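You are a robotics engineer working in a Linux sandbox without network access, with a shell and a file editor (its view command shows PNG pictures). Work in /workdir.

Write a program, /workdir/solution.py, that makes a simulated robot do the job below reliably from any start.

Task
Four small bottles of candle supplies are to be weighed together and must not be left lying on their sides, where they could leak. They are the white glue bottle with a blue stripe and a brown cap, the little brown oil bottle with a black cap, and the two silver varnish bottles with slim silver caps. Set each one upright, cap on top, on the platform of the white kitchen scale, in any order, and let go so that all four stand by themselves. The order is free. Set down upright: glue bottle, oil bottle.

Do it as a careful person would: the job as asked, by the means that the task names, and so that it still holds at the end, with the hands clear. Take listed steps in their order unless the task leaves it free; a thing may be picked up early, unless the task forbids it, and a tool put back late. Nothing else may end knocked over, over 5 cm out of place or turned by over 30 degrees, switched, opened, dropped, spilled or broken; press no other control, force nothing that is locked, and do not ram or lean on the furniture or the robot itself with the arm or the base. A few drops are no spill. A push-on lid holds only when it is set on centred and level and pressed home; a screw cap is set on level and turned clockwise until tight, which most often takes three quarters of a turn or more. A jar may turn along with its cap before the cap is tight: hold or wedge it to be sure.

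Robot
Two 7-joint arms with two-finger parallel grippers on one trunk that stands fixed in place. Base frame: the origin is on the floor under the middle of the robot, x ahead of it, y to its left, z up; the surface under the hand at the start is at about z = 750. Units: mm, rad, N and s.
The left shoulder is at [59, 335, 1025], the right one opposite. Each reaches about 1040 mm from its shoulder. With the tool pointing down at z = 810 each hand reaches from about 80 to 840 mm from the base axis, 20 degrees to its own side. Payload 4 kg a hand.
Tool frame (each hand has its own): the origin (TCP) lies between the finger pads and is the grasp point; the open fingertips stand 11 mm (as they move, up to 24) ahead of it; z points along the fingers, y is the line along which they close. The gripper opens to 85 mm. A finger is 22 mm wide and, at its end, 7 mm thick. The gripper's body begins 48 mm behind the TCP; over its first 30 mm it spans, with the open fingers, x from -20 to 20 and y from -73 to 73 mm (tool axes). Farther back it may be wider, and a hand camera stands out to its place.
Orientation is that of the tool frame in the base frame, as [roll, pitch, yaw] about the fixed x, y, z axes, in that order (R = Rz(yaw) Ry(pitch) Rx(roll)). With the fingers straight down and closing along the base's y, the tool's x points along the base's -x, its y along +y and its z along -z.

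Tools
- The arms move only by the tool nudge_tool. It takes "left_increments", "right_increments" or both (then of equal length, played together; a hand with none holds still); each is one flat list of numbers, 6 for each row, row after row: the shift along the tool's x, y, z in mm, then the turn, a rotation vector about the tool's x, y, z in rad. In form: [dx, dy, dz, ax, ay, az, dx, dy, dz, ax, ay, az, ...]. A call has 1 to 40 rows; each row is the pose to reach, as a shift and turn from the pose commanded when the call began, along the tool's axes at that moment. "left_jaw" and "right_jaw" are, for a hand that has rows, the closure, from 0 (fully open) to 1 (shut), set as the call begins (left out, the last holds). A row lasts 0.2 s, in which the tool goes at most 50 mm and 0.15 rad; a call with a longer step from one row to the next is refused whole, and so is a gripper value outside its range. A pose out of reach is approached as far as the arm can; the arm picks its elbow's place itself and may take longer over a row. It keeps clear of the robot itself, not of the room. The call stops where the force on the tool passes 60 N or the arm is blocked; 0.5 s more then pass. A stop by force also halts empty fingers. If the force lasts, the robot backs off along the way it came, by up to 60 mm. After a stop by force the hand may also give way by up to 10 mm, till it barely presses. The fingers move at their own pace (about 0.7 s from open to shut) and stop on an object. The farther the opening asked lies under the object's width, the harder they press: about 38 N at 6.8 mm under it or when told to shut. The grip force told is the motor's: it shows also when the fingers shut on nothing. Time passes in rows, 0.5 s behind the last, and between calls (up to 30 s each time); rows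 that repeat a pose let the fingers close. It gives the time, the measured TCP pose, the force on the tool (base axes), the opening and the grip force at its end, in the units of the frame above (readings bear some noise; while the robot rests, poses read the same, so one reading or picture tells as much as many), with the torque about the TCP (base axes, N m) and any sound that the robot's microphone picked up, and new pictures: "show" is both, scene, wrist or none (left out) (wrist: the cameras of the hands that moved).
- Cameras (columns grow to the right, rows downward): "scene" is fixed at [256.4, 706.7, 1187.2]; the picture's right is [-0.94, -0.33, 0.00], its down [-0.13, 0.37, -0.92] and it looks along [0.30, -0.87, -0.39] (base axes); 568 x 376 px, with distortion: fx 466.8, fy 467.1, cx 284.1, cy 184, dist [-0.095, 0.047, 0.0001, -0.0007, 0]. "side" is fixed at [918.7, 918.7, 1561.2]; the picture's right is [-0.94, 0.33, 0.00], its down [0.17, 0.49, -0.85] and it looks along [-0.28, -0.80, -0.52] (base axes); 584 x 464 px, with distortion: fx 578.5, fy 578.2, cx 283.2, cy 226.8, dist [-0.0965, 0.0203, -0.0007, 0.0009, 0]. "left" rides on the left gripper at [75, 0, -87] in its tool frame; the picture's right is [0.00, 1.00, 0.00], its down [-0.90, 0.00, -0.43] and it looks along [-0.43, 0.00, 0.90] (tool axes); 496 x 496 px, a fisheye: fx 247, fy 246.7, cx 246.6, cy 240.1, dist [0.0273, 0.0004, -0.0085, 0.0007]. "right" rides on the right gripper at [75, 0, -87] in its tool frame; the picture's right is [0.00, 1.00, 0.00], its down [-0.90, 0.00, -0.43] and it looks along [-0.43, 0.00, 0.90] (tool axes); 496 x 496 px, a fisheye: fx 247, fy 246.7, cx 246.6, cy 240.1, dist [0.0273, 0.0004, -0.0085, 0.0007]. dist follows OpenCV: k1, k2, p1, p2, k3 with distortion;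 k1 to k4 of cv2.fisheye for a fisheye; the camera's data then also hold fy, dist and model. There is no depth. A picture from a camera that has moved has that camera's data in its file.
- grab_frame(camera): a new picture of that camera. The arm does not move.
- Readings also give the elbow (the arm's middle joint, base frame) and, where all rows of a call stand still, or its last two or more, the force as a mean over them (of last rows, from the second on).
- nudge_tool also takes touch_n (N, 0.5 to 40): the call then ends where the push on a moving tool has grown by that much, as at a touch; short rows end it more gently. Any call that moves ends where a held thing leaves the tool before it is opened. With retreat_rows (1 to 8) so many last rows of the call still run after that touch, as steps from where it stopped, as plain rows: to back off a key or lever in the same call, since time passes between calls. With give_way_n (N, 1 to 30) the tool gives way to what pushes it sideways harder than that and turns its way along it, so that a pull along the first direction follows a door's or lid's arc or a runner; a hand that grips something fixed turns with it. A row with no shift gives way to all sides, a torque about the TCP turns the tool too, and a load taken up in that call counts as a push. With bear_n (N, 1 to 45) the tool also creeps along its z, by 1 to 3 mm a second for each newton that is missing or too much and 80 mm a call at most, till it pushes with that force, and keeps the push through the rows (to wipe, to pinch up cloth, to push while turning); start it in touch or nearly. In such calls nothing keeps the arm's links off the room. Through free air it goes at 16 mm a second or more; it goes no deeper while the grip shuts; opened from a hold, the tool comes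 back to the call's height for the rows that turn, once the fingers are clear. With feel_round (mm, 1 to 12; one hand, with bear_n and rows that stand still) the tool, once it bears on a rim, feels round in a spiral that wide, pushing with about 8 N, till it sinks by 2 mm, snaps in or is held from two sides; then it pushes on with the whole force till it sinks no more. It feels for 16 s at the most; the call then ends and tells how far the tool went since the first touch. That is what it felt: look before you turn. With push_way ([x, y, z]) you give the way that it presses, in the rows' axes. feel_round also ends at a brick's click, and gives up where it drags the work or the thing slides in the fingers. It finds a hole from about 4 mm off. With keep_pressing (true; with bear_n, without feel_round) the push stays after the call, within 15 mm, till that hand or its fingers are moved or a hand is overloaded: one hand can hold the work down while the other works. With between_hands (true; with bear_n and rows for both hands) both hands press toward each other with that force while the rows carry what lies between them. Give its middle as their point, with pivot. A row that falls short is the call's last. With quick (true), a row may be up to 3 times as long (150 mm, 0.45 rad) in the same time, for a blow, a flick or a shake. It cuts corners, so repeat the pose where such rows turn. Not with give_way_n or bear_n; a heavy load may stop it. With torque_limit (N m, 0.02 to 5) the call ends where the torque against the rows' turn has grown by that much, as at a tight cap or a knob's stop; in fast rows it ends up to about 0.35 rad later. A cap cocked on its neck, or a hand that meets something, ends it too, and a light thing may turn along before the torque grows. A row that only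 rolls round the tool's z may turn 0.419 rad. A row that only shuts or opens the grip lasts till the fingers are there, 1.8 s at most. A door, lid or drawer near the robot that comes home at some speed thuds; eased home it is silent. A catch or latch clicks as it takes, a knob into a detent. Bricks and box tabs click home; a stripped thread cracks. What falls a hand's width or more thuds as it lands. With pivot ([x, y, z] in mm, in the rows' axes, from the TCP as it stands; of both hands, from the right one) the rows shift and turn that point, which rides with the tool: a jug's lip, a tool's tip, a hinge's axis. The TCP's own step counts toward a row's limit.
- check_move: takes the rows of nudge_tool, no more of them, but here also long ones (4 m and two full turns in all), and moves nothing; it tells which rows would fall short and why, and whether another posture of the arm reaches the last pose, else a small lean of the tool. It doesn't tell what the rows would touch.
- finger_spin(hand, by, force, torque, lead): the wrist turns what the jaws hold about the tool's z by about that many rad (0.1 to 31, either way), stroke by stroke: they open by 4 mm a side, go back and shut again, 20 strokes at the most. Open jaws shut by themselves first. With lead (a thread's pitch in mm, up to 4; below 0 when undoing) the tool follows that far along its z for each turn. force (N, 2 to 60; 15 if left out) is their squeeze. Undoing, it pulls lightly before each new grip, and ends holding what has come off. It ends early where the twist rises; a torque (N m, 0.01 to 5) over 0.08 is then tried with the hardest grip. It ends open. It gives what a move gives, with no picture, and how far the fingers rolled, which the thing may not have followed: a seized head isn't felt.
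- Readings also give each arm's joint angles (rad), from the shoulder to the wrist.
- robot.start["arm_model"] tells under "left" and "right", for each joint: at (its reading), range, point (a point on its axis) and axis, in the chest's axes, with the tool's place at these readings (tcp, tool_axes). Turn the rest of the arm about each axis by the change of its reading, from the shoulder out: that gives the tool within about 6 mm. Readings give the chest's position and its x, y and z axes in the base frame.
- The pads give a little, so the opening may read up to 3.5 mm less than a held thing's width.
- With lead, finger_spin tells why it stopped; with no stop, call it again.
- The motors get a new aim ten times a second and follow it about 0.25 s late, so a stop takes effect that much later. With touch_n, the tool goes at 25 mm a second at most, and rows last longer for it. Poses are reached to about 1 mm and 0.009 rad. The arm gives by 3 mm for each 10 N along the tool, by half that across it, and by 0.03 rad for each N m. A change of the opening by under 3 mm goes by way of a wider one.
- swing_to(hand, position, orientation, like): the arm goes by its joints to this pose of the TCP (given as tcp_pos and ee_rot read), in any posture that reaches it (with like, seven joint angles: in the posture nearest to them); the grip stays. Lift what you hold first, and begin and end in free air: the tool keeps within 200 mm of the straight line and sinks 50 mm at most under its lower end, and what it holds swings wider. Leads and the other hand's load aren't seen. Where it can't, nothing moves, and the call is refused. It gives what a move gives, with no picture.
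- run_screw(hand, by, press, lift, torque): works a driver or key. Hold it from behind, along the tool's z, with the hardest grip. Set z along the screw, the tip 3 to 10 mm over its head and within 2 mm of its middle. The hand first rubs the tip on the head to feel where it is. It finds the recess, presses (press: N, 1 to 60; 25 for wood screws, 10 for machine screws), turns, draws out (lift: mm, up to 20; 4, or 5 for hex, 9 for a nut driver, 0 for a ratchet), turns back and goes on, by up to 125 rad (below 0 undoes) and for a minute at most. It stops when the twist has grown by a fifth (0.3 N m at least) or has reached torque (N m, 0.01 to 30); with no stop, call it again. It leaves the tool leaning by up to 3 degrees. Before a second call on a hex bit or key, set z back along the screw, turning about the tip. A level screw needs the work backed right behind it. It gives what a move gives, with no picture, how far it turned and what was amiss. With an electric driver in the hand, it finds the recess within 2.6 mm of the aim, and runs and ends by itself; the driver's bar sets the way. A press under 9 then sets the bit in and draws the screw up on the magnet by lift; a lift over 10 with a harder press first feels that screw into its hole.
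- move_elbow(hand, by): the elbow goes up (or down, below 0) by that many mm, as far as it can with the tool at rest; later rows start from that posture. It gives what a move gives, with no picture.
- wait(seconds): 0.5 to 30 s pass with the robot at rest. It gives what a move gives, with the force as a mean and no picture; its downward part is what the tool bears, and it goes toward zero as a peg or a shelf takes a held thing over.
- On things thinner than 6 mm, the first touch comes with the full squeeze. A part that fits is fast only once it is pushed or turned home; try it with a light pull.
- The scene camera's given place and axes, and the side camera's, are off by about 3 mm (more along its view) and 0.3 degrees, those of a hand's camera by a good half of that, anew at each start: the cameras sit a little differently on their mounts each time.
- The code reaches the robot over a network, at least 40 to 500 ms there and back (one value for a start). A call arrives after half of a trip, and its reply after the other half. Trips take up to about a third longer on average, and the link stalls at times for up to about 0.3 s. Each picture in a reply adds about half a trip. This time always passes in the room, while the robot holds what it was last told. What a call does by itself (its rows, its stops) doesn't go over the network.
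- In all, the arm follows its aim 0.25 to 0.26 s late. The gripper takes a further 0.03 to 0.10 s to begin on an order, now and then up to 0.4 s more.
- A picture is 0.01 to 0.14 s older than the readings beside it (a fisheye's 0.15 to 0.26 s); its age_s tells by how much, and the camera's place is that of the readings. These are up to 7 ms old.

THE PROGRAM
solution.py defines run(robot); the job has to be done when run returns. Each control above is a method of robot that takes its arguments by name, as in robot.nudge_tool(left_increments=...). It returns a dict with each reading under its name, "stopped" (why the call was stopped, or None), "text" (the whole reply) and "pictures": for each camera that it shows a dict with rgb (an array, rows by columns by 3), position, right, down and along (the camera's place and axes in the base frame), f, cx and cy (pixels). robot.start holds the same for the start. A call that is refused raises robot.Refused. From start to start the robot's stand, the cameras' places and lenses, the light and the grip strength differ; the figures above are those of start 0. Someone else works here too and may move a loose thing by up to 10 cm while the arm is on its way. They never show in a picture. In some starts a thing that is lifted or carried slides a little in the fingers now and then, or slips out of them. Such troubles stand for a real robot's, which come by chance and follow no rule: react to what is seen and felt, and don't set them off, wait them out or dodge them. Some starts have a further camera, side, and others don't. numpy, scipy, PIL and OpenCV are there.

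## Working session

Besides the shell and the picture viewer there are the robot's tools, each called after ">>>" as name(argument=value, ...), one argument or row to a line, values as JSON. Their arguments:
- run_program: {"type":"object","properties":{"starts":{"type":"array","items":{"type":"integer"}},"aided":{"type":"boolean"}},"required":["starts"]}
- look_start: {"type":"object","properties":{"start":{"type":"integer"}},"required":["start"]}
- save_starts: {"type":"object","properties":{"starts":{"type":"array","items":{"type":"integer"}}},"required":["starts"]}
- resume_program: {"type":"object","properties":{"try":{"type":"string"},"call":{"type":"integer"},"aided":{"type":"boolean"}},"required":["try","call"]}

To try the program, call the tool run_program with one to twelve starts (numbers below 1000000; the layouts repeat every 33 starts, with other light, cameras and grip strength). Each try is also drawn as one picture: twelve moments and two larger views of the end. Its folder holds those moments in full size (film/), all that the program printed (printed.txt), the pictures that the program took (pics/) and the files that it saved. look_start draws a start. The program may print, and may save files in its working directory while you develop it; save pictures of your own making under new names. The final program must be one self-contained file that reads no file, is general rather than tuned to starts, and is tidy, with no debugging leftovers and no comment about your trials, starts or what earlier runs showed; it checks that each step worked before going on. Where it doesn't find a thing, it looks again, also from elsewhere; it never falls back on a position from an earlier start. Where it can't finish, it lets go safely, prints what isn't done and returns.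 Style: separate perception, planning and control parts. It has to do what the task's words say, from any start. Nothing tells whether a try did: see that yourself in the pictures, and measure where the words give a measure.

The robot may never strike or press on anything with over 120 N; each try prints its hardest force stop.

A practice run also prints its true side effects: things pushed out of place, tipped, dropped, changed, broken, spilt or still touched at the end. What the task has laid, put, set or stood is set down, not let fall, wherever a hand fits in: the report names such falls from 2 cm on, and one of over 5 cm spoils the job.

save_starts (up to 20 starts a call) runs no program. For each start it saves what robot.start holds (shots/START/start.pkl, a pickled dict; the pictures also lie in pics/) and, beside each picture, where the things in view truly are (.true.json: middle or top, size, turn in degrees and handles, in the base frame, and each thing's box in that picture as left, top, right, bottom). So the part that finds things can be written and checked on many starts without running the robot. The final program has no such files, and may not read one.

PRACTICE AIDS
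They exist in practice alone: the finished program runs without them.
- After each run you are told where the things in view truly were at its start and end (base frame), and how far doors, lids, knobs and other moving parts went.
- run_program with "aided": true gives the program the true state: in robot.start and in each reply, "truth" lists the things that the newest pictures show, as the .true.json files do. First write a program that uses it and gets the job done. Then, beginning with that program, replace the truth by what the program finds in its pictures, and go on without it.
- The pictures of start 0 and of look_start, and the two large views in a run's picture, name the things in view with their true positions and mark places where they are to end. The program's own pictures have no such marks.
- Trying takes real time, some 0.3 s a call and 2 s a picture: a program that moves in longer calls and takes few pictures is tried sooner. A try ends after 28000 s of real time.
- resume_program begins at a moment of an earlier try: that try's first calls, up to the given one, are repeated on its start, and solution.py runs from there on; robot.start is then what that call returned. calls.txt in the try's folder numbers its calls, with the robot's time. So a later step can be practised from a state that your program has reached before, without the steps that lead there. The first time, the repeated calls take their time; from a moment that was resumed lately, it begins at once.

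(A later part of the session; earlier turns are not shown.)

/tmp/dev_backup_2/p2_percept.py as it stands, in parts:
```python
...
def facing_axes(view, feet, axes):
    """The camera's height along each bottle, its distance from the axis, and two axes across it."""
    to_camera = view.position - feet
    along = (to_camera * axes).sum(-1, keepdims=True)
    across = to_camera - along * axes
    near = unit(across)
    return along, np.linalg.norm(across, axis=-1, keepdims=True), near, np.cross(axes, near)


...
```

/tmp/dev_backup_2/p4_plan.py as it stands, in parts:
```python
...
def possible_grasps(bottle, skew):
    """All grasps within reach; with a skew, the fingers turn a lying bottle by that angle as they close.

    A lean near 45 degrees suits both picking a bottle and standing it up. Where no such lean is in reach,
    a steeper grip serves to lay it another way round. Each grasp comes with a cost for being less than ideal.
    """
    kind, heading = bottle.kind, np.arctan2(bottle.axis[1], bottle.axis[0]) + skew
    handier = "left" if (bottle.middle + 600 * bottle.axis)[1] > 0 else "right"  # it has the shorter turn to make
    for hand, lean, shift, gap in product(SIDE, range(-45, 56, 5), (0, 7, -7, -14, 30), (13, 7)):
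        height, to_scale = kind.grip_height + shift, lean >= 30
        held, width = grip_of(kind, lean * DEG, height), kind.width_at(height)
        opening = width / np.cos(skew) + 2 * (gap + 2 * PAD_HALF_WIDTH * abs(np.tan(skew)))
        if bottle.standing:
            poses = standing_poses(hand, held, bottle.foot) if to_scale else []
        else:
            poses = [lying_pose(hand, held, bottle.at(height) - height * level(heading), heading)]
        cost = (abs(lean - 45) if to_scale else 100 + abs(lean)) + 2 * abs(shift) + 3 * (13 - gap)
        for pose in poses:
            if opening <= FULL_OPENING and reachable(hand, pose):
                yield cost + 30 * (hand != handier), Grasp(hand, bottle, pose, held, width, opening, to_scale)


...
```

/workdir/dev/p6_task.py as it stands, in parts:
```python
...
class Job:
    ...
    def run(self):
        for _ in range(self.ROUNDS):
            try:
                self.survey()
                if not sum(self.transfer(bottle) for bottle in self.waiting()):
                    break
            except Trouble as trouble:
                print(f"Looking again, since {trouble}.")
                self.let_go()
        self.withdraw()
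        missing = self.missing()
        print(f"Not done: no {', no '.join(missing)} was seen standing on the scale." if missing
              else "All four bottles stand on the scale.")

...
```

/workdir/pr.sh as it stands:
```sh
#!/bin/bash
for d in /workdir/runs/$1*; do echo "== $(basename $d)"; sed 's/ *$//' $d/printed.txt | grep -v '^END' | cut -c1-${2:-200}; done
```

```bash
cd /workdir/dev && python - <<'E'
def rep(a,b):
    global s
    assert s.count(a)==1,a
    s=s.replace(a,b)
s=open('p4_plan.py').read()
rep('''    """All grasps within reach; with a skew, the fingers turn a lying bottle by that angle as they close.

    A lean near 45 degrees suits both picking a bottle and standing it up. Where no such lean is in reach,
    a steeper grip serves to lay it another way round. Each grasp comes with a cost for being less than ideal.
    """''','''    """All grasps within reach, each with a cost for being less than ideal.

    A lean near 45 degrees suits both picking a bottle and standing it up. Any other lean only serves to lay it
    another way round, and so does a skew, by which the fingers turn a lying bottle as they close.
    """''')
rep("kind.grip_height + shift, lean >= 30","kind.grip_height + shift, lean >= 30 and not skew")
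open('p4_plan.py','w').write(s)
s=open('p2_percept.py').read()
rep("np.linalg.norm(across, axis=-1, keepdims=True), near","np.linalg.norm(across, axis=-1, keepdims=True) + 1e-3, near")
open('p2_percept.py','w').write(s)
s=open('p6_task.py').read()
rep('''print(f"Not done: no {', no '.join(missing)} was seen standing on the scale." if missing''','''print(f"Not done. Not seen standing on the scale: {', '.join(missing)}." if missing''')
open('p6_task.py','w').write(s)
E
./build.sh; awk 'length>120{print FILENAME": "FNR}' ../solution.py; python -m pyflakes ../solution.py 2>&1 | head; python t34.py | cut -c1-100 | sed -n '2,6p;12,17p'; python t32.py | awk '{$1=""; print}' | sort | uniq -c; cp p[0-9]_*.py /tmp/dev_backup_2; ./build.sh tail.py scr1.py
```

```text
1337 ../solution.py
python3.13: No module named pyflakes
glue (-100, 0)  l45    r45    r45    r45    l-10R  r-20R  l-5R   l-10R  r-10R  l45    l45    l45   
glue (-40, -40) r45    r45    r30    l-30R* l-25R  r-30R  r-20R  l-25R* r-20R* l35R*  l45    l45   
glue (-40, 40)  l45    r45    r45    r40R*  l-15R* l-15R* l-15R  l-25R  r-30R  l25R*  l30    l40   
glue (20, -40)  r45    r45    r35R*  l-40R* l-40R  r-35R* r-30R  l-40R* --     l40R*  l45    l45   
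glue (20, 40)   l45    r45    r50    r45R*  l-30R* l-30R* l-25R  l-45R  r-35R* l35R*  l30R*  l45   
glue 655        r45    r45    r45    r-30R* r0R    r0R    r0R    r-5R   r0R    l30R*  l45    l45   
glue 670        r45    r45    r45    --     r-35R  r0R    r0R    r0R    r-35R  --     l45    l45   
glue 685        .      .      .      --     .      .      .      .      .      --     .      .     
varn 655        r45    r45    r45    r-25R* r0R    r0R    r0R    r-5R   r0R    l45    l45    l45   
varn 670        r45    r45    r45    r-45R* r-30R  r0R    r0R    r0R    r-30R  r-45R* l45    l45   
varn 685        .      .      .      --     r-40R  .      .      .      r-40R  --     .      .     
     23  ['r35/h32/o58', 'r45/h26/o56', 'r45/h27/o49', 'r45/h26/o56']
1428 ../solution.py
```

>>> run_program(
  starts=[70,71,72,73,74,75],
  aided=true,
)

```text
start 70: the program ran to its end; ended at 328 s after 130 calls; force stops 0; side effects: none; picture: runs/031_start70/film.png
truly, at the start (base frame, mm): wick glue bottle middle [604.0, -323.0, 766.0], turned -135.0 degrees; kitchen scale pan top [843.0, -25.0, 768.0], turned -90.0 degrees; rose oil bottle middle [550.0, -9.0, 762.0], turned 11.0 degrees; top coat bottle middle [550.0, 161.0, 765.0], turned -90.0 degrees; base coat bottle middle [548.0, -158.0, 765.0], turned -14.0 degrees; base coat bottle cap middle [548.0, -198.0, 766.0], turned -14.0 degrees; green wax cactus middle [550.0, -270.0, 764.0], turned -90.0 degrees; soy wax cube middle [550.0, -90.0, 759.0], turned -90.0 degrees; rose oil bottle cap middle [555.0, -45.0, 761.0], turned 11.0 degrees; top coat bottle cap middle [550.0, 121.0, 766.0], turned -90.0 degrees; seven-cup succulent mould middle [761.0, -213.0, 836.0], turned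 -80.0 degrees; soy wax cube middle [549.0, 53.0, 759.0], turned -86.0 degrees; wick glue bottle cap middle [634.0, -353.0, 766.0], turned -135.0 degrees; soy wax cube middle [550.0, 232.0, 759.0], turned -90.0 degrees
truly, at the end (base frame, mm): wick glue bottle middle [870.0, -66.0, 789.0], turned -36.0 degrees; kitchen scale pan top [843.0, -25.0, 768.0], turned -90.0 degrees; rose oil bottle middle [810.0, -65.0, 793.0], turned 32.0 degrees; top coat bottle middle [870.0, 17.0, 788.0], turned 30.0 degrees; base coat bottle middle [812.0, 18.0, 788.0], turned 24.0 degrees; seven-cup succulent mould middle [761.0, -213.0, 836.0], turned -80.0 degrees; soy wax cube middle [550.0, 232.0, 759.0], turned -90.0 degrees; soy wax cube middle [550.0, -90.0, 759.0], turned -90.0 degrees; kitchen scale tare button middle [739.0, -80.0, 769.0], slid to -0.0 (shut 0.0, open 2.0); green wax cactus middle [550.0, -270.0, 764.0], turned -90.0 degrees; round candle glass middle [760.0, 110.0, 773.0], turned -90.0 degrees; rose oil bottle cap middle [810.0, -65.0, 830.0], turned 32.0 degrees; tool case lid middle [823.0, -225.0, 815.0], turned to -0.0 degrees (shut 0.0, open 100.0); tabbed wick middle [800.0, 165.0, 785.0], turned -90.0 degrees; brown mailer box middle [752.0, 250.0, 763.0], turned -88.0 degrees; soy wax cube middle [549.0, 53.0, 759.0], turned -86.0 degrees
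truly, parts that move: kitchen scale tare button slides from 0 (shut) to 2 (open) mm: -0 at the start, -0 to -0 on the way, -0 at the end; tool case lid turns from 0 (shut) to 100 (open) degrees: -0 at the start, -0 to -0 on the way, -0 at the end

start 71: the program ran to its end; ended at 506 s after 186 calls; force stops 0; side effects: none; picture: runs/031_start71/film.png
truly, at the start (base frame, mm): wick glue bottle middle [604.0, -273.0, 766.0], turned -135.0 degrees; kitchen scale pan top [843.0, 25.0, 768.0], turned -90.0 degrees; rose oil bottle middle [550.0, 41.0, 762.0], turned 11.0 degrees; top coat bottle middle [550.0, 211.0, 765.0], turned -90.0 degrees; base coat bottle middle [548.0, -108.0, 765.0], turned -14.0 degrees; top coat bottle cap middle [550.0, 171.0, 766.0], turned -90.0 degrees; soy wax cube middle [549.0, 103.0, 759.0], turned -86.0 degrees; base coat bottle cap middle [548.0, -148.0, 766.0], turned -14.0 degrees; soy wax cube middle [550.0, 282.0, 759.0], turned -90.0 degrees; green wax cactus middle [550.0, -220.0, 764.0], turned -90.0 degrees; soy wax cube middle [550.0, -40.0, 759.0], turned -90.0 degrees; rose oil bottle cap middle [555.0, 5.0, 761.0], turned 11.0 degrees; seven-cup succulent mould middle [761.0, -163.0, 836.0], turned -80.0 degrees; wick glue bottle cap middle [634.0, -303.0, 766.0], turned -135.0 degrees; round candle glass middle [760.0, 160.0, 773.0], turned -90.0 degrees
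truly, at the end (base frame, mm): wick glue bottle middle [870.0, -18.0, 789.0], turned -34.0 degrees; kitchen scale pan top [843.0, 25.0, 768.0], turned -90.0 degrees; rose oil bottle middle [807.0, 66.0, 793.0], turned 41.0 degrees; top coat bottle middle [809.0, -16.0, 788.0], turned -27.0 degrees; base coat bottle middle [869.0, 68.0, 788.0], turned -27.0 degrees; seven-cup succulent mould middle [761.0, -163.0, 836.0], turned -80.0 degrees; green wax cactus middle [555.0, -220.0, 764.0], turned -97.0 degrees; round candle glass middle [760.0, 160.0, 773.0], turned -90.0 degrees; soy wax cube middle [549.0, 103.0, 759.0], turned -86.0 degrees; tool case lid middle [823.0, -175.0, 815.0], turned to -0.0 degrees (shut 0.0, open 100.0); rose oil bottle cap middle [807.0, 66.0, 830.0], turned 41.0 degrees; soy wax cube middle [550.0, 282.0, 759.0], turned -90.0 degrees; tabbed wick middle [800.0, 215.0, 785.0], turned -90.0 degrees; soy wax cube middle [550.0, -40.0, 759.0], turned -90.0 degrees; kitchen scale tare button middle [739.0, -30.0, 769.0], slid to -0.0 (shut 0.0, open 2.0); brown mailer box middle [752.0, 300.0, 763.0], turned -88.0 degrees
truly, parts that move: tool case lid turns from 0 (shut) to 100 (open) degrees: -0 at the start, -0 to -0 on the way, -0 at the end; kitchen scale tare button slides from 0 (shut) to 2 (open) mm: -0 at the start, -0 to -0 on the way, -0 at the end

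start 72: the program ran to its end; ended at 433 s after 146 calls; force stops 0; side effects: none; picture: runs/031_start72/film.png
truly, at the start (base frame, mm): wick glue bottle middle [554.0, -273.0, 766.0], turned -135.0 degrees; kitchen scale pan top [793.0, 25.0, 768.0], turned -90.0 degrees; rose oil bottle middle [500.0, 42.0, 762.0], turned 11.0 degrees; top coat bottle middle [500.0, 211.0, 765.0], turned -90.0 degrees; base coat bottle middle [498.0, -108.0, 765.0], turned -14.0 degrees; top coat bottle cap middle [500.0, 171.0, 766.0], turned -90.0 degrees; soy wax cube middle [499.0, 103.0, 759.0], turned -86.0 degrees; soy wax cube middle [500.0, 282.0, 759.0], turned -90.0 degrees; base coat bottle cap middle [498.0, -148.0, 766.0], turned -14.0 degrees; green wax cactus middle [500.0, -220.0, 764.0], turned -90.0 degrees; soy wax cube middle [500.0, -40.0, 759.0], turned -90.0 degrees; rose oil bottle cap middle [505.0, 5.0, 761.0], turned 11.0 degrees; seven-cup succulent mould middle [711.0, -163.0, 836.0], turned -80.0 degrees; wick glue bottle cap middle [584.0, -303.0, 766.0], turned -135.0 degrees; round candle glass middle [710.0, 160.0, 773.0], turned -90.0 degrees; brown mailer box middle [702.0, 300.0, 763.0], turned -88.0 degrees
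truly, at the end (base frame, mm): wick glue bottle middle [817.0, 66.0, 789.0], turned -27.0 degrees; kitchen scale pan top [793.0, 25.0, 768.0], turned -90.0 degrees; rose oil bottle middle [815.0, -19.0, 793.0], turned 35.0 degrees; top coat bottle middle [759.0, 65.0, 788.0], turned -19.0 degrees; base coat bottle middle [756.0, -18.0, 788.0], turned 23.0 degrees; seven-cup succulent mould middle [711.0, -163.0, 836.0], turned -80.0 degrees; tool case lid middle [773.0, -175.0, 815.0], turned to -0.0 degrees (shut 0.0, open 100.0); round candle glass middle [710.0, 160.0, 773.0], turned -90.0 degrees; top coat bottle cap middle [759.0, 65.0, 828.0], turned -19.0 degrees; tabbed wick middle [750.0, 215.0, 785.0], turned -90.0 degrees; grey-green wax slab middle [828.0, -155.0, 837.0], turned -90.0 degrees; blue silicone tub middle [828.0, -155.0, 838.0], turned -90.0 degrees; base coat bottle cap middle [756.0, -18.0, 828.0], turned 23.0 degrees; white tool case middle [773.0, -175.0, 778.0], turned -90.0 degrees; tabbed wick middle [782.0, 227.0, 785.0], turned -90.0 degrees; kitchen scale tare button middle [689.0, -30.0, 769.0], slid to -0.0 (shut 0.0, open 2.0)
truly, parts that move: tool case lid turns from 0 (shut) to 100 (open) degrees: -0 at the start, -0 to -0 on the way, -0 at the end; kitchen scale tare button slides from 0 (shut) to 2 (open) mm: -0 at the start, -0 to -0 on the way, -0 at the end

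start 73: the program ran to its end; ended at 337 s after 126 calls; force stops 0; side effects: none; picture: runs/031_start73/film.png
truly, at the start (base frame, mm): wick glue bottle middle [604.0, -323.0, 766.0], turned -135.0 degrees; kitchen scale pan top [843.0, -25.0, 768.0], turned -90.0 degrees; rose oil bottle middle [550.0, -9.0, 762.0], turned 11.0 degrees; top coat bottle middle [550.0, 161.0, 765.0], turned -90.0 degrees; base coat bottle middle [548.0, -158.0, 765.0], turned -14.0 degrees; base coat bottle cap middle [548.0, -198.0, 766.0], turned -14.0 degrees; soy wax cube middle [550.0, -90.0, 759.0], turned -90.0 degrees; green wax cactus middle [550.0, -270.0, 764.0], turned -90.0 degrees; rose oil bottle cap middle [555.0, -45.0, 761.0], turned 11.0 degrees; soy wax cube middle [549.0, 53.0, 759.0], turned -86.0 degrees; top coat bottle cap middle [550.0, 121.0, 766.0], turned -90.0 degrees; seven-cup succulent mould middle [761.0, -213.0, 836.0], turned -80.0 degrees; wick glue bottle cap middle [634.0, -353.0, 766.0], turned -135.0 degrees
truly, at the end (base frame, mm): wick glue bottle middle [808.0, 16.0, 789.0], turned -58.0 degrees; kitchen scale pan top [843.0, -25.0, 768.0], turned -90.0 degrees; rose oil bottle middle [810.0, -66.0, 793.0], turned 33.0 degrees; top coat bottle middle [872.0, -67.0, 788.0], turned 0.0 degrees; base coat bottle middle [873.0, 18.0, 788.0], turned 21.0 degrees; seven-cup succulent mould middle [761.0, -213.0, 836.0], turned -80.0 degrees; soy wax cube middle [550.0, 232.0, 759.0], turned -90.0 degrees; soy wax cube middle [550.0, -90.0, 759.0], turned -90.0 degrees; kitchen scale tare button middle [739.0, -80.0, 769.0], slid to -0.0 (shut 0.0, open 2.0); round candle glass middle [760.0, 110.0,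 773.0], turned -90.0 degrees; green wax cactus middle [550.0, -270.0, 764.0], turned -90.0 degrees; rose oil bottle cap middle [810.0, -66.0, 830.0], turned 33.0 degrees; tabbed wick middle [800.0, 165.0, 785.0], turned -90.0 degrees; tool case lid middle [823.0, -225.0, 815.0], turned to -0.0 degrees (shut 0.0, open 100.0); brown mailer box middle [752.0, 250.0, 763.0], turned -88.0 degrees; soy wax cube middle [549.0, 53.0, 759.0], turned -86.0 degrees
truly, parts that move: kitchen scale tare button slides from 0 (shut) to 2 (open) mm: -0 at the start, -0 to -0 on the way, -0 at the end; tool case lid turns from 0 (shut) to 100 (open) degrees: -0 at the start, -0 to -0 on the way, -0 at the end

start 74: the program ran to its end; ended at 416 s after 151 calls; force stops 0; side effects: none; picture: runs/031_start74/film.png
truly, at the start (base frame, mm): wick glue bottle middle [604.0, -273.0, 766.0], turned -135.0 degrees; kitchen scale pan top [843.0, 25.0, 768.0], turned -90.0 degrees; rose oil bottle middle [550.0, 41.0, 762.0], turned 11.0 degrees; top coat bottle middle [550.0, 211.0, 765.0], turned -90.0 degrees; base coat bottle middle [548.0, -108.0, 765.0], turned -14.0 degrees; base coat bottle cap middle [548.0, -148.0, 766.0], turned -14.0 degrees; green wax cactus middle [550.0, -220.0, 764.0], turned -90.0 degrees; soy wax cube middle [550.0, -40.0, 759.0], turned -90.0 degrees; rose oil bottle cap middle [555.0, 5.0, 761.0], turned 11.0 degrees; top coat bottle cap middle [550.0, 171.0, 766.0], turned -90.0 degrees; soy wax cube middle [550.0, 282.0, 759.0], turned -90.0 degrees; wick glue bottle cap middle [634.0, -303.0, 766.0], turned -135.0 degrees; soy wax cube middle [549.0, 103.0, 759.0], turned -86.0 degrees; seven-cup succulent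 mould middle [761.0, -163.0, 836.0], turned -80.0 degrees; kitchen scale tare button middle [739.0, -30.0, 769.0], slid to -0.0 (shut 0.0, open 2.0)
truly, at the end (base frame, mm): wick glue bottle middle [871.0, -19.0, 789.0], turned -33.0 degrees; kitchen scale pan top [843.0, 25.0, 768.0], turned -90.0 degrees; rose oil bottle middle [811.0, 65.0, 793.0], turned 40.0 degrees; top coat bottle middle [812.0, -18.0, 788.0], turned -42.0 degrees; base coat bottle middle [874.0, 65.0, 788.0], turned 6.0 degrees; seven-cup succulent mould middle [761.0, -163.0, 836.0], turned -80.0 degrees; green wax cactus middle [550.0, -220.0, 764.0], turned -90.0 degrees; soy wax cube middle [549.0, 103.0, 759.0], turned -86.0 degrees; round candle glass middle [760.0, 160.0, 773.0], turned -90.0 degrees; tool case lid middle [823.0, -175.0, 815.0], turned to -0.0 degrees (shut 0.0, open 100.0); rose oil bottle cap middle [811.0, 65.0, 830.0], turned 40.0 degrees; soy wax cube middle [550.0, 282.0, 759.0], turned -90.0 degrees; tabbed wick middle [800.0, 215.0, 785.0], turned -90.0 degrees; soy wax cube middle [550.0, -40.0, 759.0], turned -90.0 degrees; kitchen scale tare button middle [739.0, -30.0, 769.0], slid to -0.0 (shut 0.0, open 2.0); brown mailer box middle [752.0, 300.0, 763.0], turned -88.0 degrees
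truly, parts that move: kitchen scale tare button slides from 0 (shut) to 2 (open) mm: -0 at the start, -0 to -0 on the way, -0 at the end; tool case lid turns from 0 (shut) to 100 (open) degrees: -0 at the start, -0 to -0 on the way, -0 at the end

start 75: the program ran to its end; ended at 375 s after 145 calls; force stops 0; side effects: none; picture: runs/031_start75/film.png
truly, at the start (base frame, mm): wick glue bottle middle [554.0, -273.0, 766.0], turned -135.0 degrees; kitchen scale pan top [793.0, 25.0, 768.0], turned -90.0 degrees; rose oil bottle middle [500.0, 42.0, 762.0], turned 11.0 degrees; top coat bottle middle [500.0, 211.0, 765.0], turned -90.0 degrees; base coat bottle middle [498.0, -108.0, 765.0], turned -14.0 degrees; top coat bottle cap middle [500.0, 171.0, 766.0], turned -90.0 degrees; soy wax cube middle [499.0, 103.0, 759.0], turned -86.0 degrees; soy wax cube middle [500.0, 282.0, 759.0], turned -90.0 degrees; base coat bottle cap middle [498.0, -148.0, 766.0], turned -14.0 degrees; rose oil bottle cap middle [505.0, 5.0, 761.0], turned 11.0 degrees; green wax cactus middle [500.0, -220.0, 764.0], turned -90.0 degrees; soy wax cube middle [500.0, -40.0, 759.0], turned -90.0 degrees; seven-cup succulent mould middle [711.0, -163.0, 836.0], turned -80.0 degrees; wick glue bottle cap middle [584.0, -303.0, 766.0], turned -135.0 degrees; round candle glass middle [710.0, 160.0, 773.0], turned -90.0 degrees; kitchen scale tare button middle [689.0, -30.0, 769.0], slid to -0.0 (shut 0.0, open 2.0)
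truly, at the end (base frame, mm): wick glue bottle middle [820.0, 64.0, 789.0], turned -44.0 degrees; kitchen scale pan top [793.0, 25.0, 768.0], turned -90.0 degrees; rose oil bottle middle [760.0, -20.0, 793.0], turned 6.0 degrees; top coat bottle middle [757.0, 66.0, 788.0], turned -6.0 degrees; base coat bottle middle [818.0, -19.0, 788.0], turned 22.0 degrees; seven-cup succulent mould middle [711.0, -163.0, 836.0], turned -80.0 degrees; tool case lid middle [773.0, -175.0, 815.0], turned to -0.0 degrees (shut 0.0, open 100.0); round candle glass middle [710.0, 160.0, 773.0], turned -90.0 degrees; top coat bottle cap middle [757.0, 66.0, 828.0], turned -6.0 degrees; tabbed wick middle [750.0, 215.0, 785.0], turned -90.0 degrees; grey-green wax slab middle [828.0, -155.0, 837.0], turned -90.0 degrees; blue silicone tub middle [828.0, -155.0, 838.0], turned -90.0 degrees; tabbed wick middle [782.0, 227.0, 785.0], turned -90.0 degrees; rose oil bottle cap middle [760.0, -20.0, 830.0], turned 6.0 degrees; white tool case middle [773.0, -175.0, 778.0], turned -90.0 degrees; brown mailer box middle [702.0, 300.0, 763.0], turned -88.0 degrees
truly, parts that move: kitchen scale tare button slides from 0 (shut) to 2 (open) mm: -0 at the start, -0 to -0 on the way, -0 at the end; tool case lid turns from 0 (shut) to 100 (open) degrees: -0 at the start, -0 to -0 on the way, -0 at the end
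```

```bash
cd /workdir && ./pr.sh '031' 130 | grep -v 'close \|stood\|CHECK\|survey\|held w'
```

```text
== 031_start70
  SCRAMBLED glue bottle 777 0 -116 False 768.0 right 30
  SCRAMBLED varnish bottle 449 13 -75 False 750.0 left 0
  SCRAMBLED varnish bottle 627 -312 -58 False 750.0 right 0
  ---- scrambled at call 44
  58 grasp glue right lean 45 yaw -116 roll 0 h 32 w 33 open 59 put yaw 8 True
  74 grasp varn right lean 35 yaw -58 roll 0 h 26 w 31 open 57 put yaw 13 True
  90 grasp oil  right lean 45 yaw -82 roll 0 h 27 w 23 open 49 put yaw 10 True
  106 grasp varn right lean 45 yaw -74 roll 0 h 26 w 31 open 57 put yaw 15 True
All four bottles stand on the scale.
time 327.8 calls 130 pics 33
== 031_start71
  SCRAMBLED glue bottle 595 -320 -95 False 750.0 right 0
  SCRAMBLED varnish bottle 492 -268 -12 False 750.0 left -15
  SCRAMBLED varnish bottle 510 -32 -57 True 750.0 left 45
  ---- scrambled at call 44
  54 grasp glue right lean 45 yaw -95 roll 0 h 32 w 33 open 59 put yaw 11 True
  70 grasp varn right lean 40 yaw -12 roll 0 h 26 w 31 open 57 put yaw 16 True
Looking again, since the varnish bottle sits too far askew in the hand.
While letting go, the right hand fell short by 25 mm and 0.00 rad.
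While letting go, the right hand fell short by 89 mm and 0.01 rad.
  94 grasp varn right lean 45 yaw 17 roll 0 h 26 w 31 open 57 put yaw 1 True
  110 grasp varn right lean 45 yaw 24 roll 0 h 26 w 31 open 57 put yaw 13 True
  126 grasp oil  right lean 45 yaw -82 roll 0 h 27 w 23 open 49 put yaw 18 True
   STOP 132 stopped in row 20 (right hand): the held thing left the tool; the commanded pose is now the measured one
Looking again, since the right hand was stopped in row 20 (right hand): the held thing left the tool; the commanded pose is now th
  143 grasp oil  right lean 0 yaw -6 roll 0 h 27 w 23 open 49 put yaw -90 False
  162 grasp oil  right lean 45 yaw -89 roll 0 h 27 w 23 open 49 put yaw 3 True
All four bottles stand on the scale.
time 505.5 calls 186 pics 47
== 031_start72
  SCRAMBLED varnish bottle 431 207 -89 False 750.0 right 0
  SCRAMBLED varnish bottle 566 221 2 False 750.0 left 0
  SCRAMBLED oil bottle 521 -337 -168 True 750.0 left 45
  ---- scrambled at call 45
  55 grasp oil  right lean 45 yaw -25 roll 0 h 27 w 23 open 49 put yaw 13 True
  71 grasp glue right lean 35 yaw -45 roll 0 h 32 w 33 open 59 put yaw 18 True
  87 grasp varn right lean 45 yaw -86 roll 0 h 26 w 31 open 45 put yaw 14 True
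  103 grasp varn left lean 0 yaw 3 roll 0 h 26 w 31 open 57 put yaw 90 False
  122 grasp varn left lean 45 yaw 89 roll 0 h 26 w 31 open 57 put yaw -11 True
All four bottles stand on the scale.
time 432.7 calls 146 pics 36
== 031_start73
  SCRAMBLED glue bottle 479 256 166 False 750.0 right 15
  SCRAMBLED oil bottle 653 8 -81 False 750.0 right 0
  SCRAMBLED varnish bottle 459 -268 -93 False 750.0 left 0
  ---- scrambled at call 42
  53 grasp varn right lean 45 yaw -94 roll 0 h 26 w 31 open 57 put yaw 8 True
  69 grasp varn right lean 45 yaw -90 roll 0 h 26 w 31 open 57 put yaw 13 True
  85 grasp oil  right lean 45 yaw -82 roll 0 h 27 w 23 open 49 put yaw 10 True
  101 grasp glue left lean 30 yaw 167 roll 0 h 32 w 33 open 59 put yaw 2 True
All four bottles stand on the scale.
time 337.2 calls 126 pics 31
== 031_start74
  SCRAMBLED varnish bottle 769 4 158 False 768.0 right 30
  SCRAMBLED oil bottle 482 298 -82 False 750.0 left 0
   STOP 40 stopped in row 3 (right hand): the held thing left the tool; the commanded pose is now the measured one
  scramble trouble the right hand was stopped in row 3 (right hand): the held thing left the tool; the commanded pose is now the m
  55 grasp varn left lean 45 yaw 164 roll 0 h 26 w 31 open 57 put yaw -14 True
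Looking again, since the varnish bottle has left the fingers.
   STOP 62 stopped in row 3 (left hand): the held thing left the tool; the commanded pose is now the measured one
While letting go, the left hand was stopped in row 3 (left hand): the held thing left the tool; the commanded pose is now the meas
  77 grasp glue right lean 35 yaw -45 roll 0 h 32 w 33 open 59 put yaw 11 True
  93 grasp varn right lean 45 yaw -92 roll 0 h 26 w 31 open 57 put yaw 1 True
  109 grasp oil  right lean 45 yaw -81 roll 0 h 27 w 23 open 49 put yaw 3 True
  126 grasp varn left lean 40 yaw 161 roll 0 h 26 w 31 open 57 put yaw -15 True
All four bottles stand on the scale.
time 415.8 calls 151 pics 40
== 031_start75
  SCRAMBLED oil bottle 597 257 133 False 750.0 left 0
  SCRAMBLED glue bottle 437 33 -145 False 750.0 right 0
  SCRAMBLED varnish bottle 616 -53 -60 False 750.0 right 0
  ---- scrambled at call 41
  51 grasp varn right lean 45 yaw -90 roll 0 h 26 w 31 open 57 put yaw 13 True
  67 grasp varn right lean 0 yaw -62 roll 0 h 26 w 31 open 57 put yaw -90 False
  79 grasp glue right lean 45 yaw -146 roll 0 h 32 w 33 open 59 put yaw 3 True
  96 grasp oil  left lean 45 yaw 135 roll 0 h 27 w 23 open 49 put yaw -17 True
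  121 grasp varn right lean 45 yaw -89 roll 0 h 26 w 31 open 57 put yaw 20 True
All four bottles stand on the scale.
time 374.8 calls 145 pics 36
```

```bash
cd /workdir && ./pr.sh 031_start71 220 | sed -n '/70 grasp/,/110 grasp/p'; sed -n '73,92p' runs/031_start71/calls.txt | tr '\n' ';'; python - <<'E'
import pickle,numpy as np
log=pickle.load(open('/workdir/runs/031_start71/log.pkl','rb'))
for e in log:
    if 70<=e[0]<=97:
        r=e[3]; print(e[0],e[1],np.round(r['right_tcp_pos']),np.round(r['right_ee_rot'],2),r['right_grip_width'],np.round(r['right_joint angles'],2),[(n[:4],t['centre'],t['tilt']) for n,t in e[4].items() if n.endswith('coat bottle')])
E
```

```text
  70 grasp varn right lean 40 yaw -12 roll 0 h 26 w 31 open 57 put yaw 16 True
  72 close varn 0.67 [ 459 -262  765] tilt 90 err [2 0 1] 1.4 true tilt 88
  78 held w16.5 varn 0.57 [697  39 814] tilt 72 err [4 2 1] 1.1 true tilt 72
Looking again, since the varnish bottle sits too far askew in the hand.
While letting go, the right hand fell short by 25 mm and 0.00 rad.
While letting go, the right hand fell short by 89 mm and 0.01 rad.
  92 survey t=253 scale [845.  26. 768.] 0.5 [('g', 0.94, 'S', 871, -17), ('o', 0.82, 'L', 551, 28), ('v', 0.58, 'S', 511, -31), ('v', 0.48, 'S', 627, -45)]
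  94 grasp varn right lean 45 yaw 17 roll 0 h 26 w 31 open 57 put yaw 1 True
  96 close varn 0.56 [629 -47 750] tilt 0 err [2 1 0] 0.0 true tilt 0
  102 held w30.6 varn 0.63 [643  26 807] tilt 0 err [ 1  0 -1] 1.2 true tilt 1
  105 held w30.6 varn 0.54 [871  69 768] tilt 1 err [0 1 0] 0.6 true tilt 1
  108 stood varn 0.77 [871  67 768] tilt 0 err [ 2 -1  0] 0.0 true tilt 0
  110 grasp varn right lean 45 yaw 24 roll 0 h 26 w 31 open 57 put yaw 13 True
73 204.3 s nudge_tool;74 206.3 s nudge_tool;75 207.6 s nudge_tool;76 212.4 s nudge_tool;77 215.4 s nudge_tool;78 215.8 s grab_frame;79 220.8 s nudge_tool;80 226.4 s nudge_tool;81 227.9 s nudge_tool;82 230.0 s nudge_tool;83 231.8 s nudge_tool;84 238.0 s nudge_tool;85 241.4 s nudge_tool;86 246.2 s nudge_tool;87 246.5 s grab_frame;88 247.0 s grab_frame;89 250.5 s nudge_tool;90 253.0 s nudge_tool;91 253.3 s grab_frame;92 253.9 s grab_frame;72 look_closely [ 525. -273.  856.] [-3.14 -0.44  2.93] 85.1 [-0.24  0.97 -0.61  1.21  0.3   1.5   2.59] [('top ', [511.0, -31.0, 770.0], 0), ('base', [477.0, -266.0, 765.0], 88)]
78 look_at_held [626.  18. 847.] [ 3.14  0.88 -2.86] 16.5 [ 1.32  1.03  1.03  1.91  0.74 -0.46  1.61] [('top ', [511.0, -31.0, 770.0], 0), ('base', [674.0, 32.0, 819.0], 72)]
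87 look_with_both [ 633. -172.  963.] [ 3.13 -0.01  3.14] 3.0 [ 0.09  0.78 -0.39  1.    0.26  1.4   2.72] [('top ', [511.0, -31.0, 770.0], 0), ('base', [627.0, -48.0, 770.0], 0)]
88 look_with_both [ 633. -172.  963.] [ 3.13 -0.01  3.14] 3.0 [ 0.09  0.78 -0.39  1.    0.26  1.4   2.72] [('top ', [511.0, -31.0, 770.0], 0), ('base', [627.0, -48.0, 770.0], 0)]
91 look_with_both [ 761. -110.  946.] [-3.14  0.35 -3.05] 3.0 [ 0.21  0.9  -0.34  0.87  0.42  1.09  2.71] [('top ', [511.0, -31.0, 770.0], 0), ('base', [627.0, -48.0, 770.0], 0)]
92 look_with_both [ 761. -110.  946.] [-3.14  0.35 -3.05] 3.0 [ 0.21  0.9  -0.34  0.87  0.42  1.09  2.71] [('top ', [511.0, -31.0, 770.0], 0), ('base', [627.0, -48.0, 770.0], 0)]
96 look_closely [581. -58. 870.] [-3.14  0.44 -2.85] 85.2 [ 0.39  0.61 -0.22  1.75  0.61  0.42  2.38] [('top ', [511.0, -31.0, 770.0], 0), ('base', [627.0, -48.0, 770.0], 0)]
```

```bash
cd /workdir && ls && ls dev && cat dev/build.sh && wc -l dev/p*.py && cat dev/p6_task.py
```

```text
dev
pics
pr.sh
runs
shots
solution.py
start0
summ.py
an1.py
base.py
build.sh
cam.py
data.py
dbg1.py
dbg2.py
drop1.py
e1.py
e2.py
e3.py
elib.py
ev_feat.py
ev_flip.py
ev_held.py
ev_held2.py
ev_scale.py
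ev_tune.py
ev_wall.py
gaps.py
p1_models.py
p2_percept.py
p3_find.py
p4_plan.py
p5_control.py
p6_task.py
peek.py
scr1.py
scr2.py
skew1.py
summ.py
t1.py
t10.py
t11.py
t2.py
t20.py
t21.py
t22.py
t23.py
t24.py
t25.py
t26.py
t27.py
t28.py
t29.py
t3.py
t30.py
t31.py
t32.py
t33.py
t34.py
t35.py
t4.py
t5.py
t6.py
t7.py
t8.py
t9.py
tail.py
viz.py
x1.py
#!/bin/bash
cd /workdir/dev; cat p[0-9]_*.py "$@" > ../solution.py; python -c "import ast;ast.parse(open('/workdir/solution.py').read())" && wc -l ../solution.py
  269 dev/p1_models.py
  172 dev/p2_percept.py
  253 dev/p3_find.py
  261 dev/p4_plan.py
  105 dev/p5_control.py
  277 dev/p6_task.py
    8 dev/peek.py
 1345 total


# ======================================================================================
# The task
# ======================================================================================

class Job:
    """Looks, moves what isn't in place yet, and looks again; any trouble leads to a fresh look."""
    ROUNDS = 16
    UPRIGHT = 4 * DEG          # a tilt that needs no correcting
    SELF_RIGHTING = 12 * DEG   # a tilt from which a bottle settles on its foot
    FLIPPED_TWIST = 150 * DEG  # as far as a wrist that has rolled over can safely turn

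    def __init__(self, robot):
        self.arms = Arms(robot)
        self.scale = self.ground = None
        self.bottles = []  # all that are known, but for the one being moved
        self.held = None   # that one, in the tool's frame
        self.tried = []    # the grasps that have been begun

    def run(self):
        for _ in range(self.ROUNDS):
            try:
                self.survey()
                if not sum(self.transfer(bottle) for bottle in self.waiting()):
                    break
            except Trouble as trouble:
                print(f"Looking again, since {trouble}.")
                self.let_go()
        self.withdraw()
        missing = self.missing()
        print(f"Not done. Not seen standing on the scale: {', '.join(missing)}." if missing
              else "All four bottles stand on the scale.")

    def missing(self):
        """The names of the bottles that don't stand on the platform yet."""
        done = [bottle.kind for bottle in self.bottles if self.scale.carries(bottle)]
        return [kind.name for kind in KINDS for _ in range(kind.count - done.count(kind))]

    def waiting(self):
        """The bottles still to be moved: first those that lie on the scale, last those that gave trouble."""
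        def rank(bottle):
            return len(self.failed_on(bottle)), self.scale.beyond(bottle.middle, Scale.BODY) > 0, bottle.middle[1]

        return sorted((bottle for bottle in self.bottles if not self.scale.carries(bottle)), key=rank)

    def failed_on(self, bottle):
        """The grasps that were tried where this bottle still is."""
        return [grasp for grasp in self.tried if np.linalg.norm(bottle.middle - grasp.bottle.middle) < 12]

    def others(self, bottle):
        return [other for other in self.bottles if other is not bottle]

    def planner(self, without=None):
        return Planner(self.ground, self.scale, self.others(without))

    def travel(self, hand, goal, opening=4.0):
        """Take an empty hand to a pose, over whatever is known to be in the way."""
        self.arms.aim_fingers(hand, opening)
        start = self.arms.pose[hand]
        distance, turn = start.gap(goal)
        if distance > 4 or turn > 0.03:
            widest = max(opening, self.arms.opening[hand])
            way = self.planner().route(hand, start, [goal], widest, 25.0) if self.scale else []
            self.arms.move(hand, way + [goal])

    # ---- looking ----

    def look_with_both(self, pose_of):
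        for hand in sorted(SIDE, key=lambda hand: -SIDE[hand] * (pose_of(hand).at - self.arms.pose[hand].at)[1]):
            self.travel(hand, pose_of(hand))
        return [self.arms.look(hand) for hand in SIDE]

    def survey(self):
        """Find the scale and the bottles; while any of them isn't seen, look from other places too."""
        table_views, scale_views, scale = [], [], None
        for variant in range(3):
            table_views += self.look_with_both(lambda hand: table_look(hand, variant))
            scale = scale or find_scale(table_views[-2:]) or (self.scale if variant else None)
            if not scale:
                continue
            self.scale, self.ground = scale, Ground(table_views)
            if not scale_views:
                scale_views = self.look_with_both(lambda hand: scale_look(hand, scale))
                self.scale = scale = find_scale(scale_views) or scale
            self.bottles = find_bottles(table_views + scale_views, self.ground, scale)
            for bottle in self.bottles:
                self.ground.explain(bottle)
            if len(self.bottles) == BOTTLE_COUNT:
                return
        if not scale:
            raise Trouble("the scale wasn't found")

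    def look_closely(self, grasp, bottle):
        """The bottle as the hand sees it from above, just before the grasp."""
        self.travel(grasp.hand, grasp.look, FULL_OPENING)
        others = self.others(bottle)
        seen = find_again(self.arms.look(grasp.hand), self.scale, bottle, others)
        if not seen:
            raise Trouble(f"the {bottle.kind.name} isn't where it was")
        self.bottles = others + [seen]
        return seen

    def look_at_held(self, hand):
        """Bring the bottle's place in the hand up to date; returns the free hand's view."""
        if not self.arms.holds(hand):
            raise Trouble(f"the {self.held.kind.name} has left the fingers")
        view = self.arms.look(OTHER[hand])
        held = find_held(view, self.arms.pose[hand], self.held)
        if held.score < 0.2:
            raise Trouble(f"the {held.kind.name} can't be made out in the hand")
        self.held = held
        return view

    # ---- moving a bottle ----

    def transfer(self, bottle):
        """Stand one bottle on the scale, or lay it handier; returns whether there was a way to take it."""
        for _ in range(4):
            grasp = self.choose_grasp(bottle)
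            if not grasp:
                print(f"No safe way to take the {bottle.kind.name} as it lies.")
                return False
            blocker = self.planner().blocker(grasp)
            if blocker:
                self.move_aside(blocker)
                continue
            self.tried.append(grasp)
            believed, bottle = bottle, self.look_closely(grasp, bottle)
            if bottle.matches(believed):
                break
        else:
            raise Trouble(f"no grasp on the {bottle.kind.name} could be settled")
        hand = grasp.hand
        self.pick(grasp, bottle)
        if grasp.to_scale:
            self.carry(hand, [self.planner().over_scale(grasp.put, self.held, STAGE)])
            self.stand_on_scale(hand)
        else:
            self.set_on_table(hand, grasp.put)
        return True

    def move_aside(self, bottle):
        """Make room for the hand: take this bottle off the platform for a while, or first the one before it."""
        grasp = self.choose_grasp(bottle)
        put = grasp and self.planner().put_on_table(grasp.hand, grasp.held, self.scale.point(*STAGE))
        if not put:
            raise Trouble(f"the {bottle.kind.name} is in the way and can't be moved")
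        blocker = self.planner(without=bottle).blocker(grasp)
        if blocker and blocker.foot[0] < bottle.foot[0]:
            self.move_aside(blocker)
        else:
            self.pick(grasp, self.look_closely(grasp, bottle))
            self.set_on_table(grasp.hand, put)

    def choose_grasp(self, bottle):
        """The best grasp that the robot confirms it reaches, with both arms made ready for it."""
        for grasp in islice(self.planner(without=bottle).grasps(bottle, self.failed_on(bottle)), 40):
            hand = grasp.hand
            self.travel(OTHER[hand], standby_pose(OTHER[hand], self.scale))
            if self.arms.is_flipped(hand) and twist(hand, grasp.pose) > self.FLIPPED_TWIST:
                self.travel(hand, free_air_pose(hand))
                self.arms.unflip(hand)
            way = [self.arms.pose[hand]]
            for goal in (grasp.look, grasp.pose, grasp.put):
                way += [drawn_in(hand, pose) for pose in between(way[-1], goal, 150.0, 0.5)]
            if self.arms.can_follow(hand, way[1:]):
                return grasp
        return None

    def pick(self, grasp, bottle):
        """Feel down to the bottle, grip it and lift it a little."""
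        hand, arms, pose = grasp.hand, self.arms, grasp.pose_at(bottle)
        approach = -45 * pose.axes[:, 2] if bottle.standing else 35 * UP
        arms.aim_fingers(hand, grasp.opening)
        if arms.feel(hand, [pose.shifted(approach), pose], 6.0, 8.0) and arms.pose[hand].gap(pose)[0] > 4:
            raise Trouble(f"the fingers met something on their way to the {bottle.kind.name}")
        arms.set_fingers(hand, 0.0)
        if abs(arms.opening[hand] - grasp.width) > 5:
            arms.set_fingers(hand, grasp.opening)
            raise Trouble(f"the fingers didn't close on the {bottle.kind.name}")
        self.bottles, self.held = self.others(bottle), grasp.held
        arms.move(hand, [pose.shifted(22 * UP)], 12.0)

    def carry(self, hand, goals, step=30.0):
        """Take the held bottle through the goals, low over what lies between."""
        if self.arms.holds(hand):
            way = self.planner().route(hand, self.arms.pose[hand], goals, self.arms.opening[hand], 8.0, self.held)
            self.arms.move(hand, way, step)
        if not self.arms.holds(hand):
            raise Trouble(f"the {self.held.kind.name} has left the fingers")

    def lower(self, hand, put):
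        """Go down past the pose until the bottle meets what is under it."""
        if not self.arms.feel(hand, [put.shifted(-15 * UP)], 3.0, 2.0):
            raise Trouble(f"nothing took the {self.held.kind.name}'s weight")

    def release(self, hand, away):
        """Open the fingers and draw them away; returns the bottle as it was left."""
        left = self.arms.pose[hand].carry(self.held)
        self.arms.set_fingers(hand, release_opening(self.held.kind))
        self.held = None
        self.arms.move(hand, [self.arms.pose[hand].shifted(away)], 15.0)
        return left

    def stand_on_scale(self, hand):
        """Set the held bottle down under the free hand's camera; let go only once it is down and upright."""
        arms, watcher = self.arms, OTHER[hand]
        self.travel(watcher, watch_pose(watcher, self.scale))
        scale = find_scale([self.look_at_held(hand)])
        if scale and np.linalg.norm(scale.centre - self.scale.centre) > 12:
            raise Trouble("the scale has been moved")
        for attempt in range(4):
            planner = self.planner()
            put = planner.put_on_scale(hand, self.held, clearance=-3.0)
            if not put:
                raise Trouble(f"the {self.held.kind.name} sits too far askew in the hand")
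            way = [arms.pose[hand].shifted(8 * UP)] if attempt else [planner.over_scale(put, self.held, GATE)]
            self.carry(hand, way + [put.shifted(12 * UP)], step=20.0)
            self.lower(hand, put)
            self.look_at_held(hand)
            bottle = arms.pose[hand].carry(self.held)
            is_down = bottle.foot[2] - self.scale.centre[2] < 8 and self.scale.carries(bottle)
            if is_down and bottle.tilt < (self.UPRIGHT if attempt < 2 else self.SELF_RIGHTING):
                break
        else:
            raise Trouble(f"the {self.held.kind.name} doesn't come down upright")
        left = self.release(hand, -80 * arms.pose[hand].axes[:, 2])
        stood = settle_bottle([arms.look(watcher)], left.kind, [*left.foot[:2], 0], True, self.scale.centre[2])
        self.bottles.append(stood)
        if stood.score < BELIEVED or not self.scale.carries(stood):
            raise Trouble(f"the {left.kind.name} isn't seen standing")

    def set_on_table(self, hand, put):
        self.carry(hand, [put.shifted(15 * UP)])
        self.lower(hand, put)
        standing = put.carry(self.held).standing
        self.bottles.append(self.release(hand, -80 * put.axes[:, 2] if standing else 60 * UP))

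    # ---- getting out of trouble ----

    def let_go(self):
        """Put down what a hand still holds, and lift the hands off the work."""
        for hand in SIDE:
            for step in (self.put_back, self.put_down_here, self.rise):
                try:
                    step(hand)
                except Trouble as trouble:
                    print(f"While letting go, {trouble}.")
        self.held = None

    def put_back(self, hand):
        if self.arms.holds(hand):
            put = self.planner().put_on_table(hand, self.held, self.scale.point(*STAGE))
            if put:
                self.set_on_table(hand, put)

    def put_down_here(self, hand):
        if self.arms.holds(hand):
            self.arms.feel(hand, [self.arms.pose[hand].shifted(-150 * UP)], 3.0, 4.0)
            self.arms.set_fingers(hand, release_opening(self.held.kind))

    def rise(self, hand):
        pose = self.arms.pose[hand]
        if pose.at[2] < TABLE_Z + 130:
            self.arms.move(hand, [pose.shifted(70 * UP - 40 * pose.axes[:, 2])], 15.0)

    def withdraw(self):
        for hand in SIDE:
            try:
                self.travel(hand, table_look(hand))
            except Trouble as trouble:
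                print(f"While drawing back, {trouble}.")


def run(robot):
    Job(robot).run()
```

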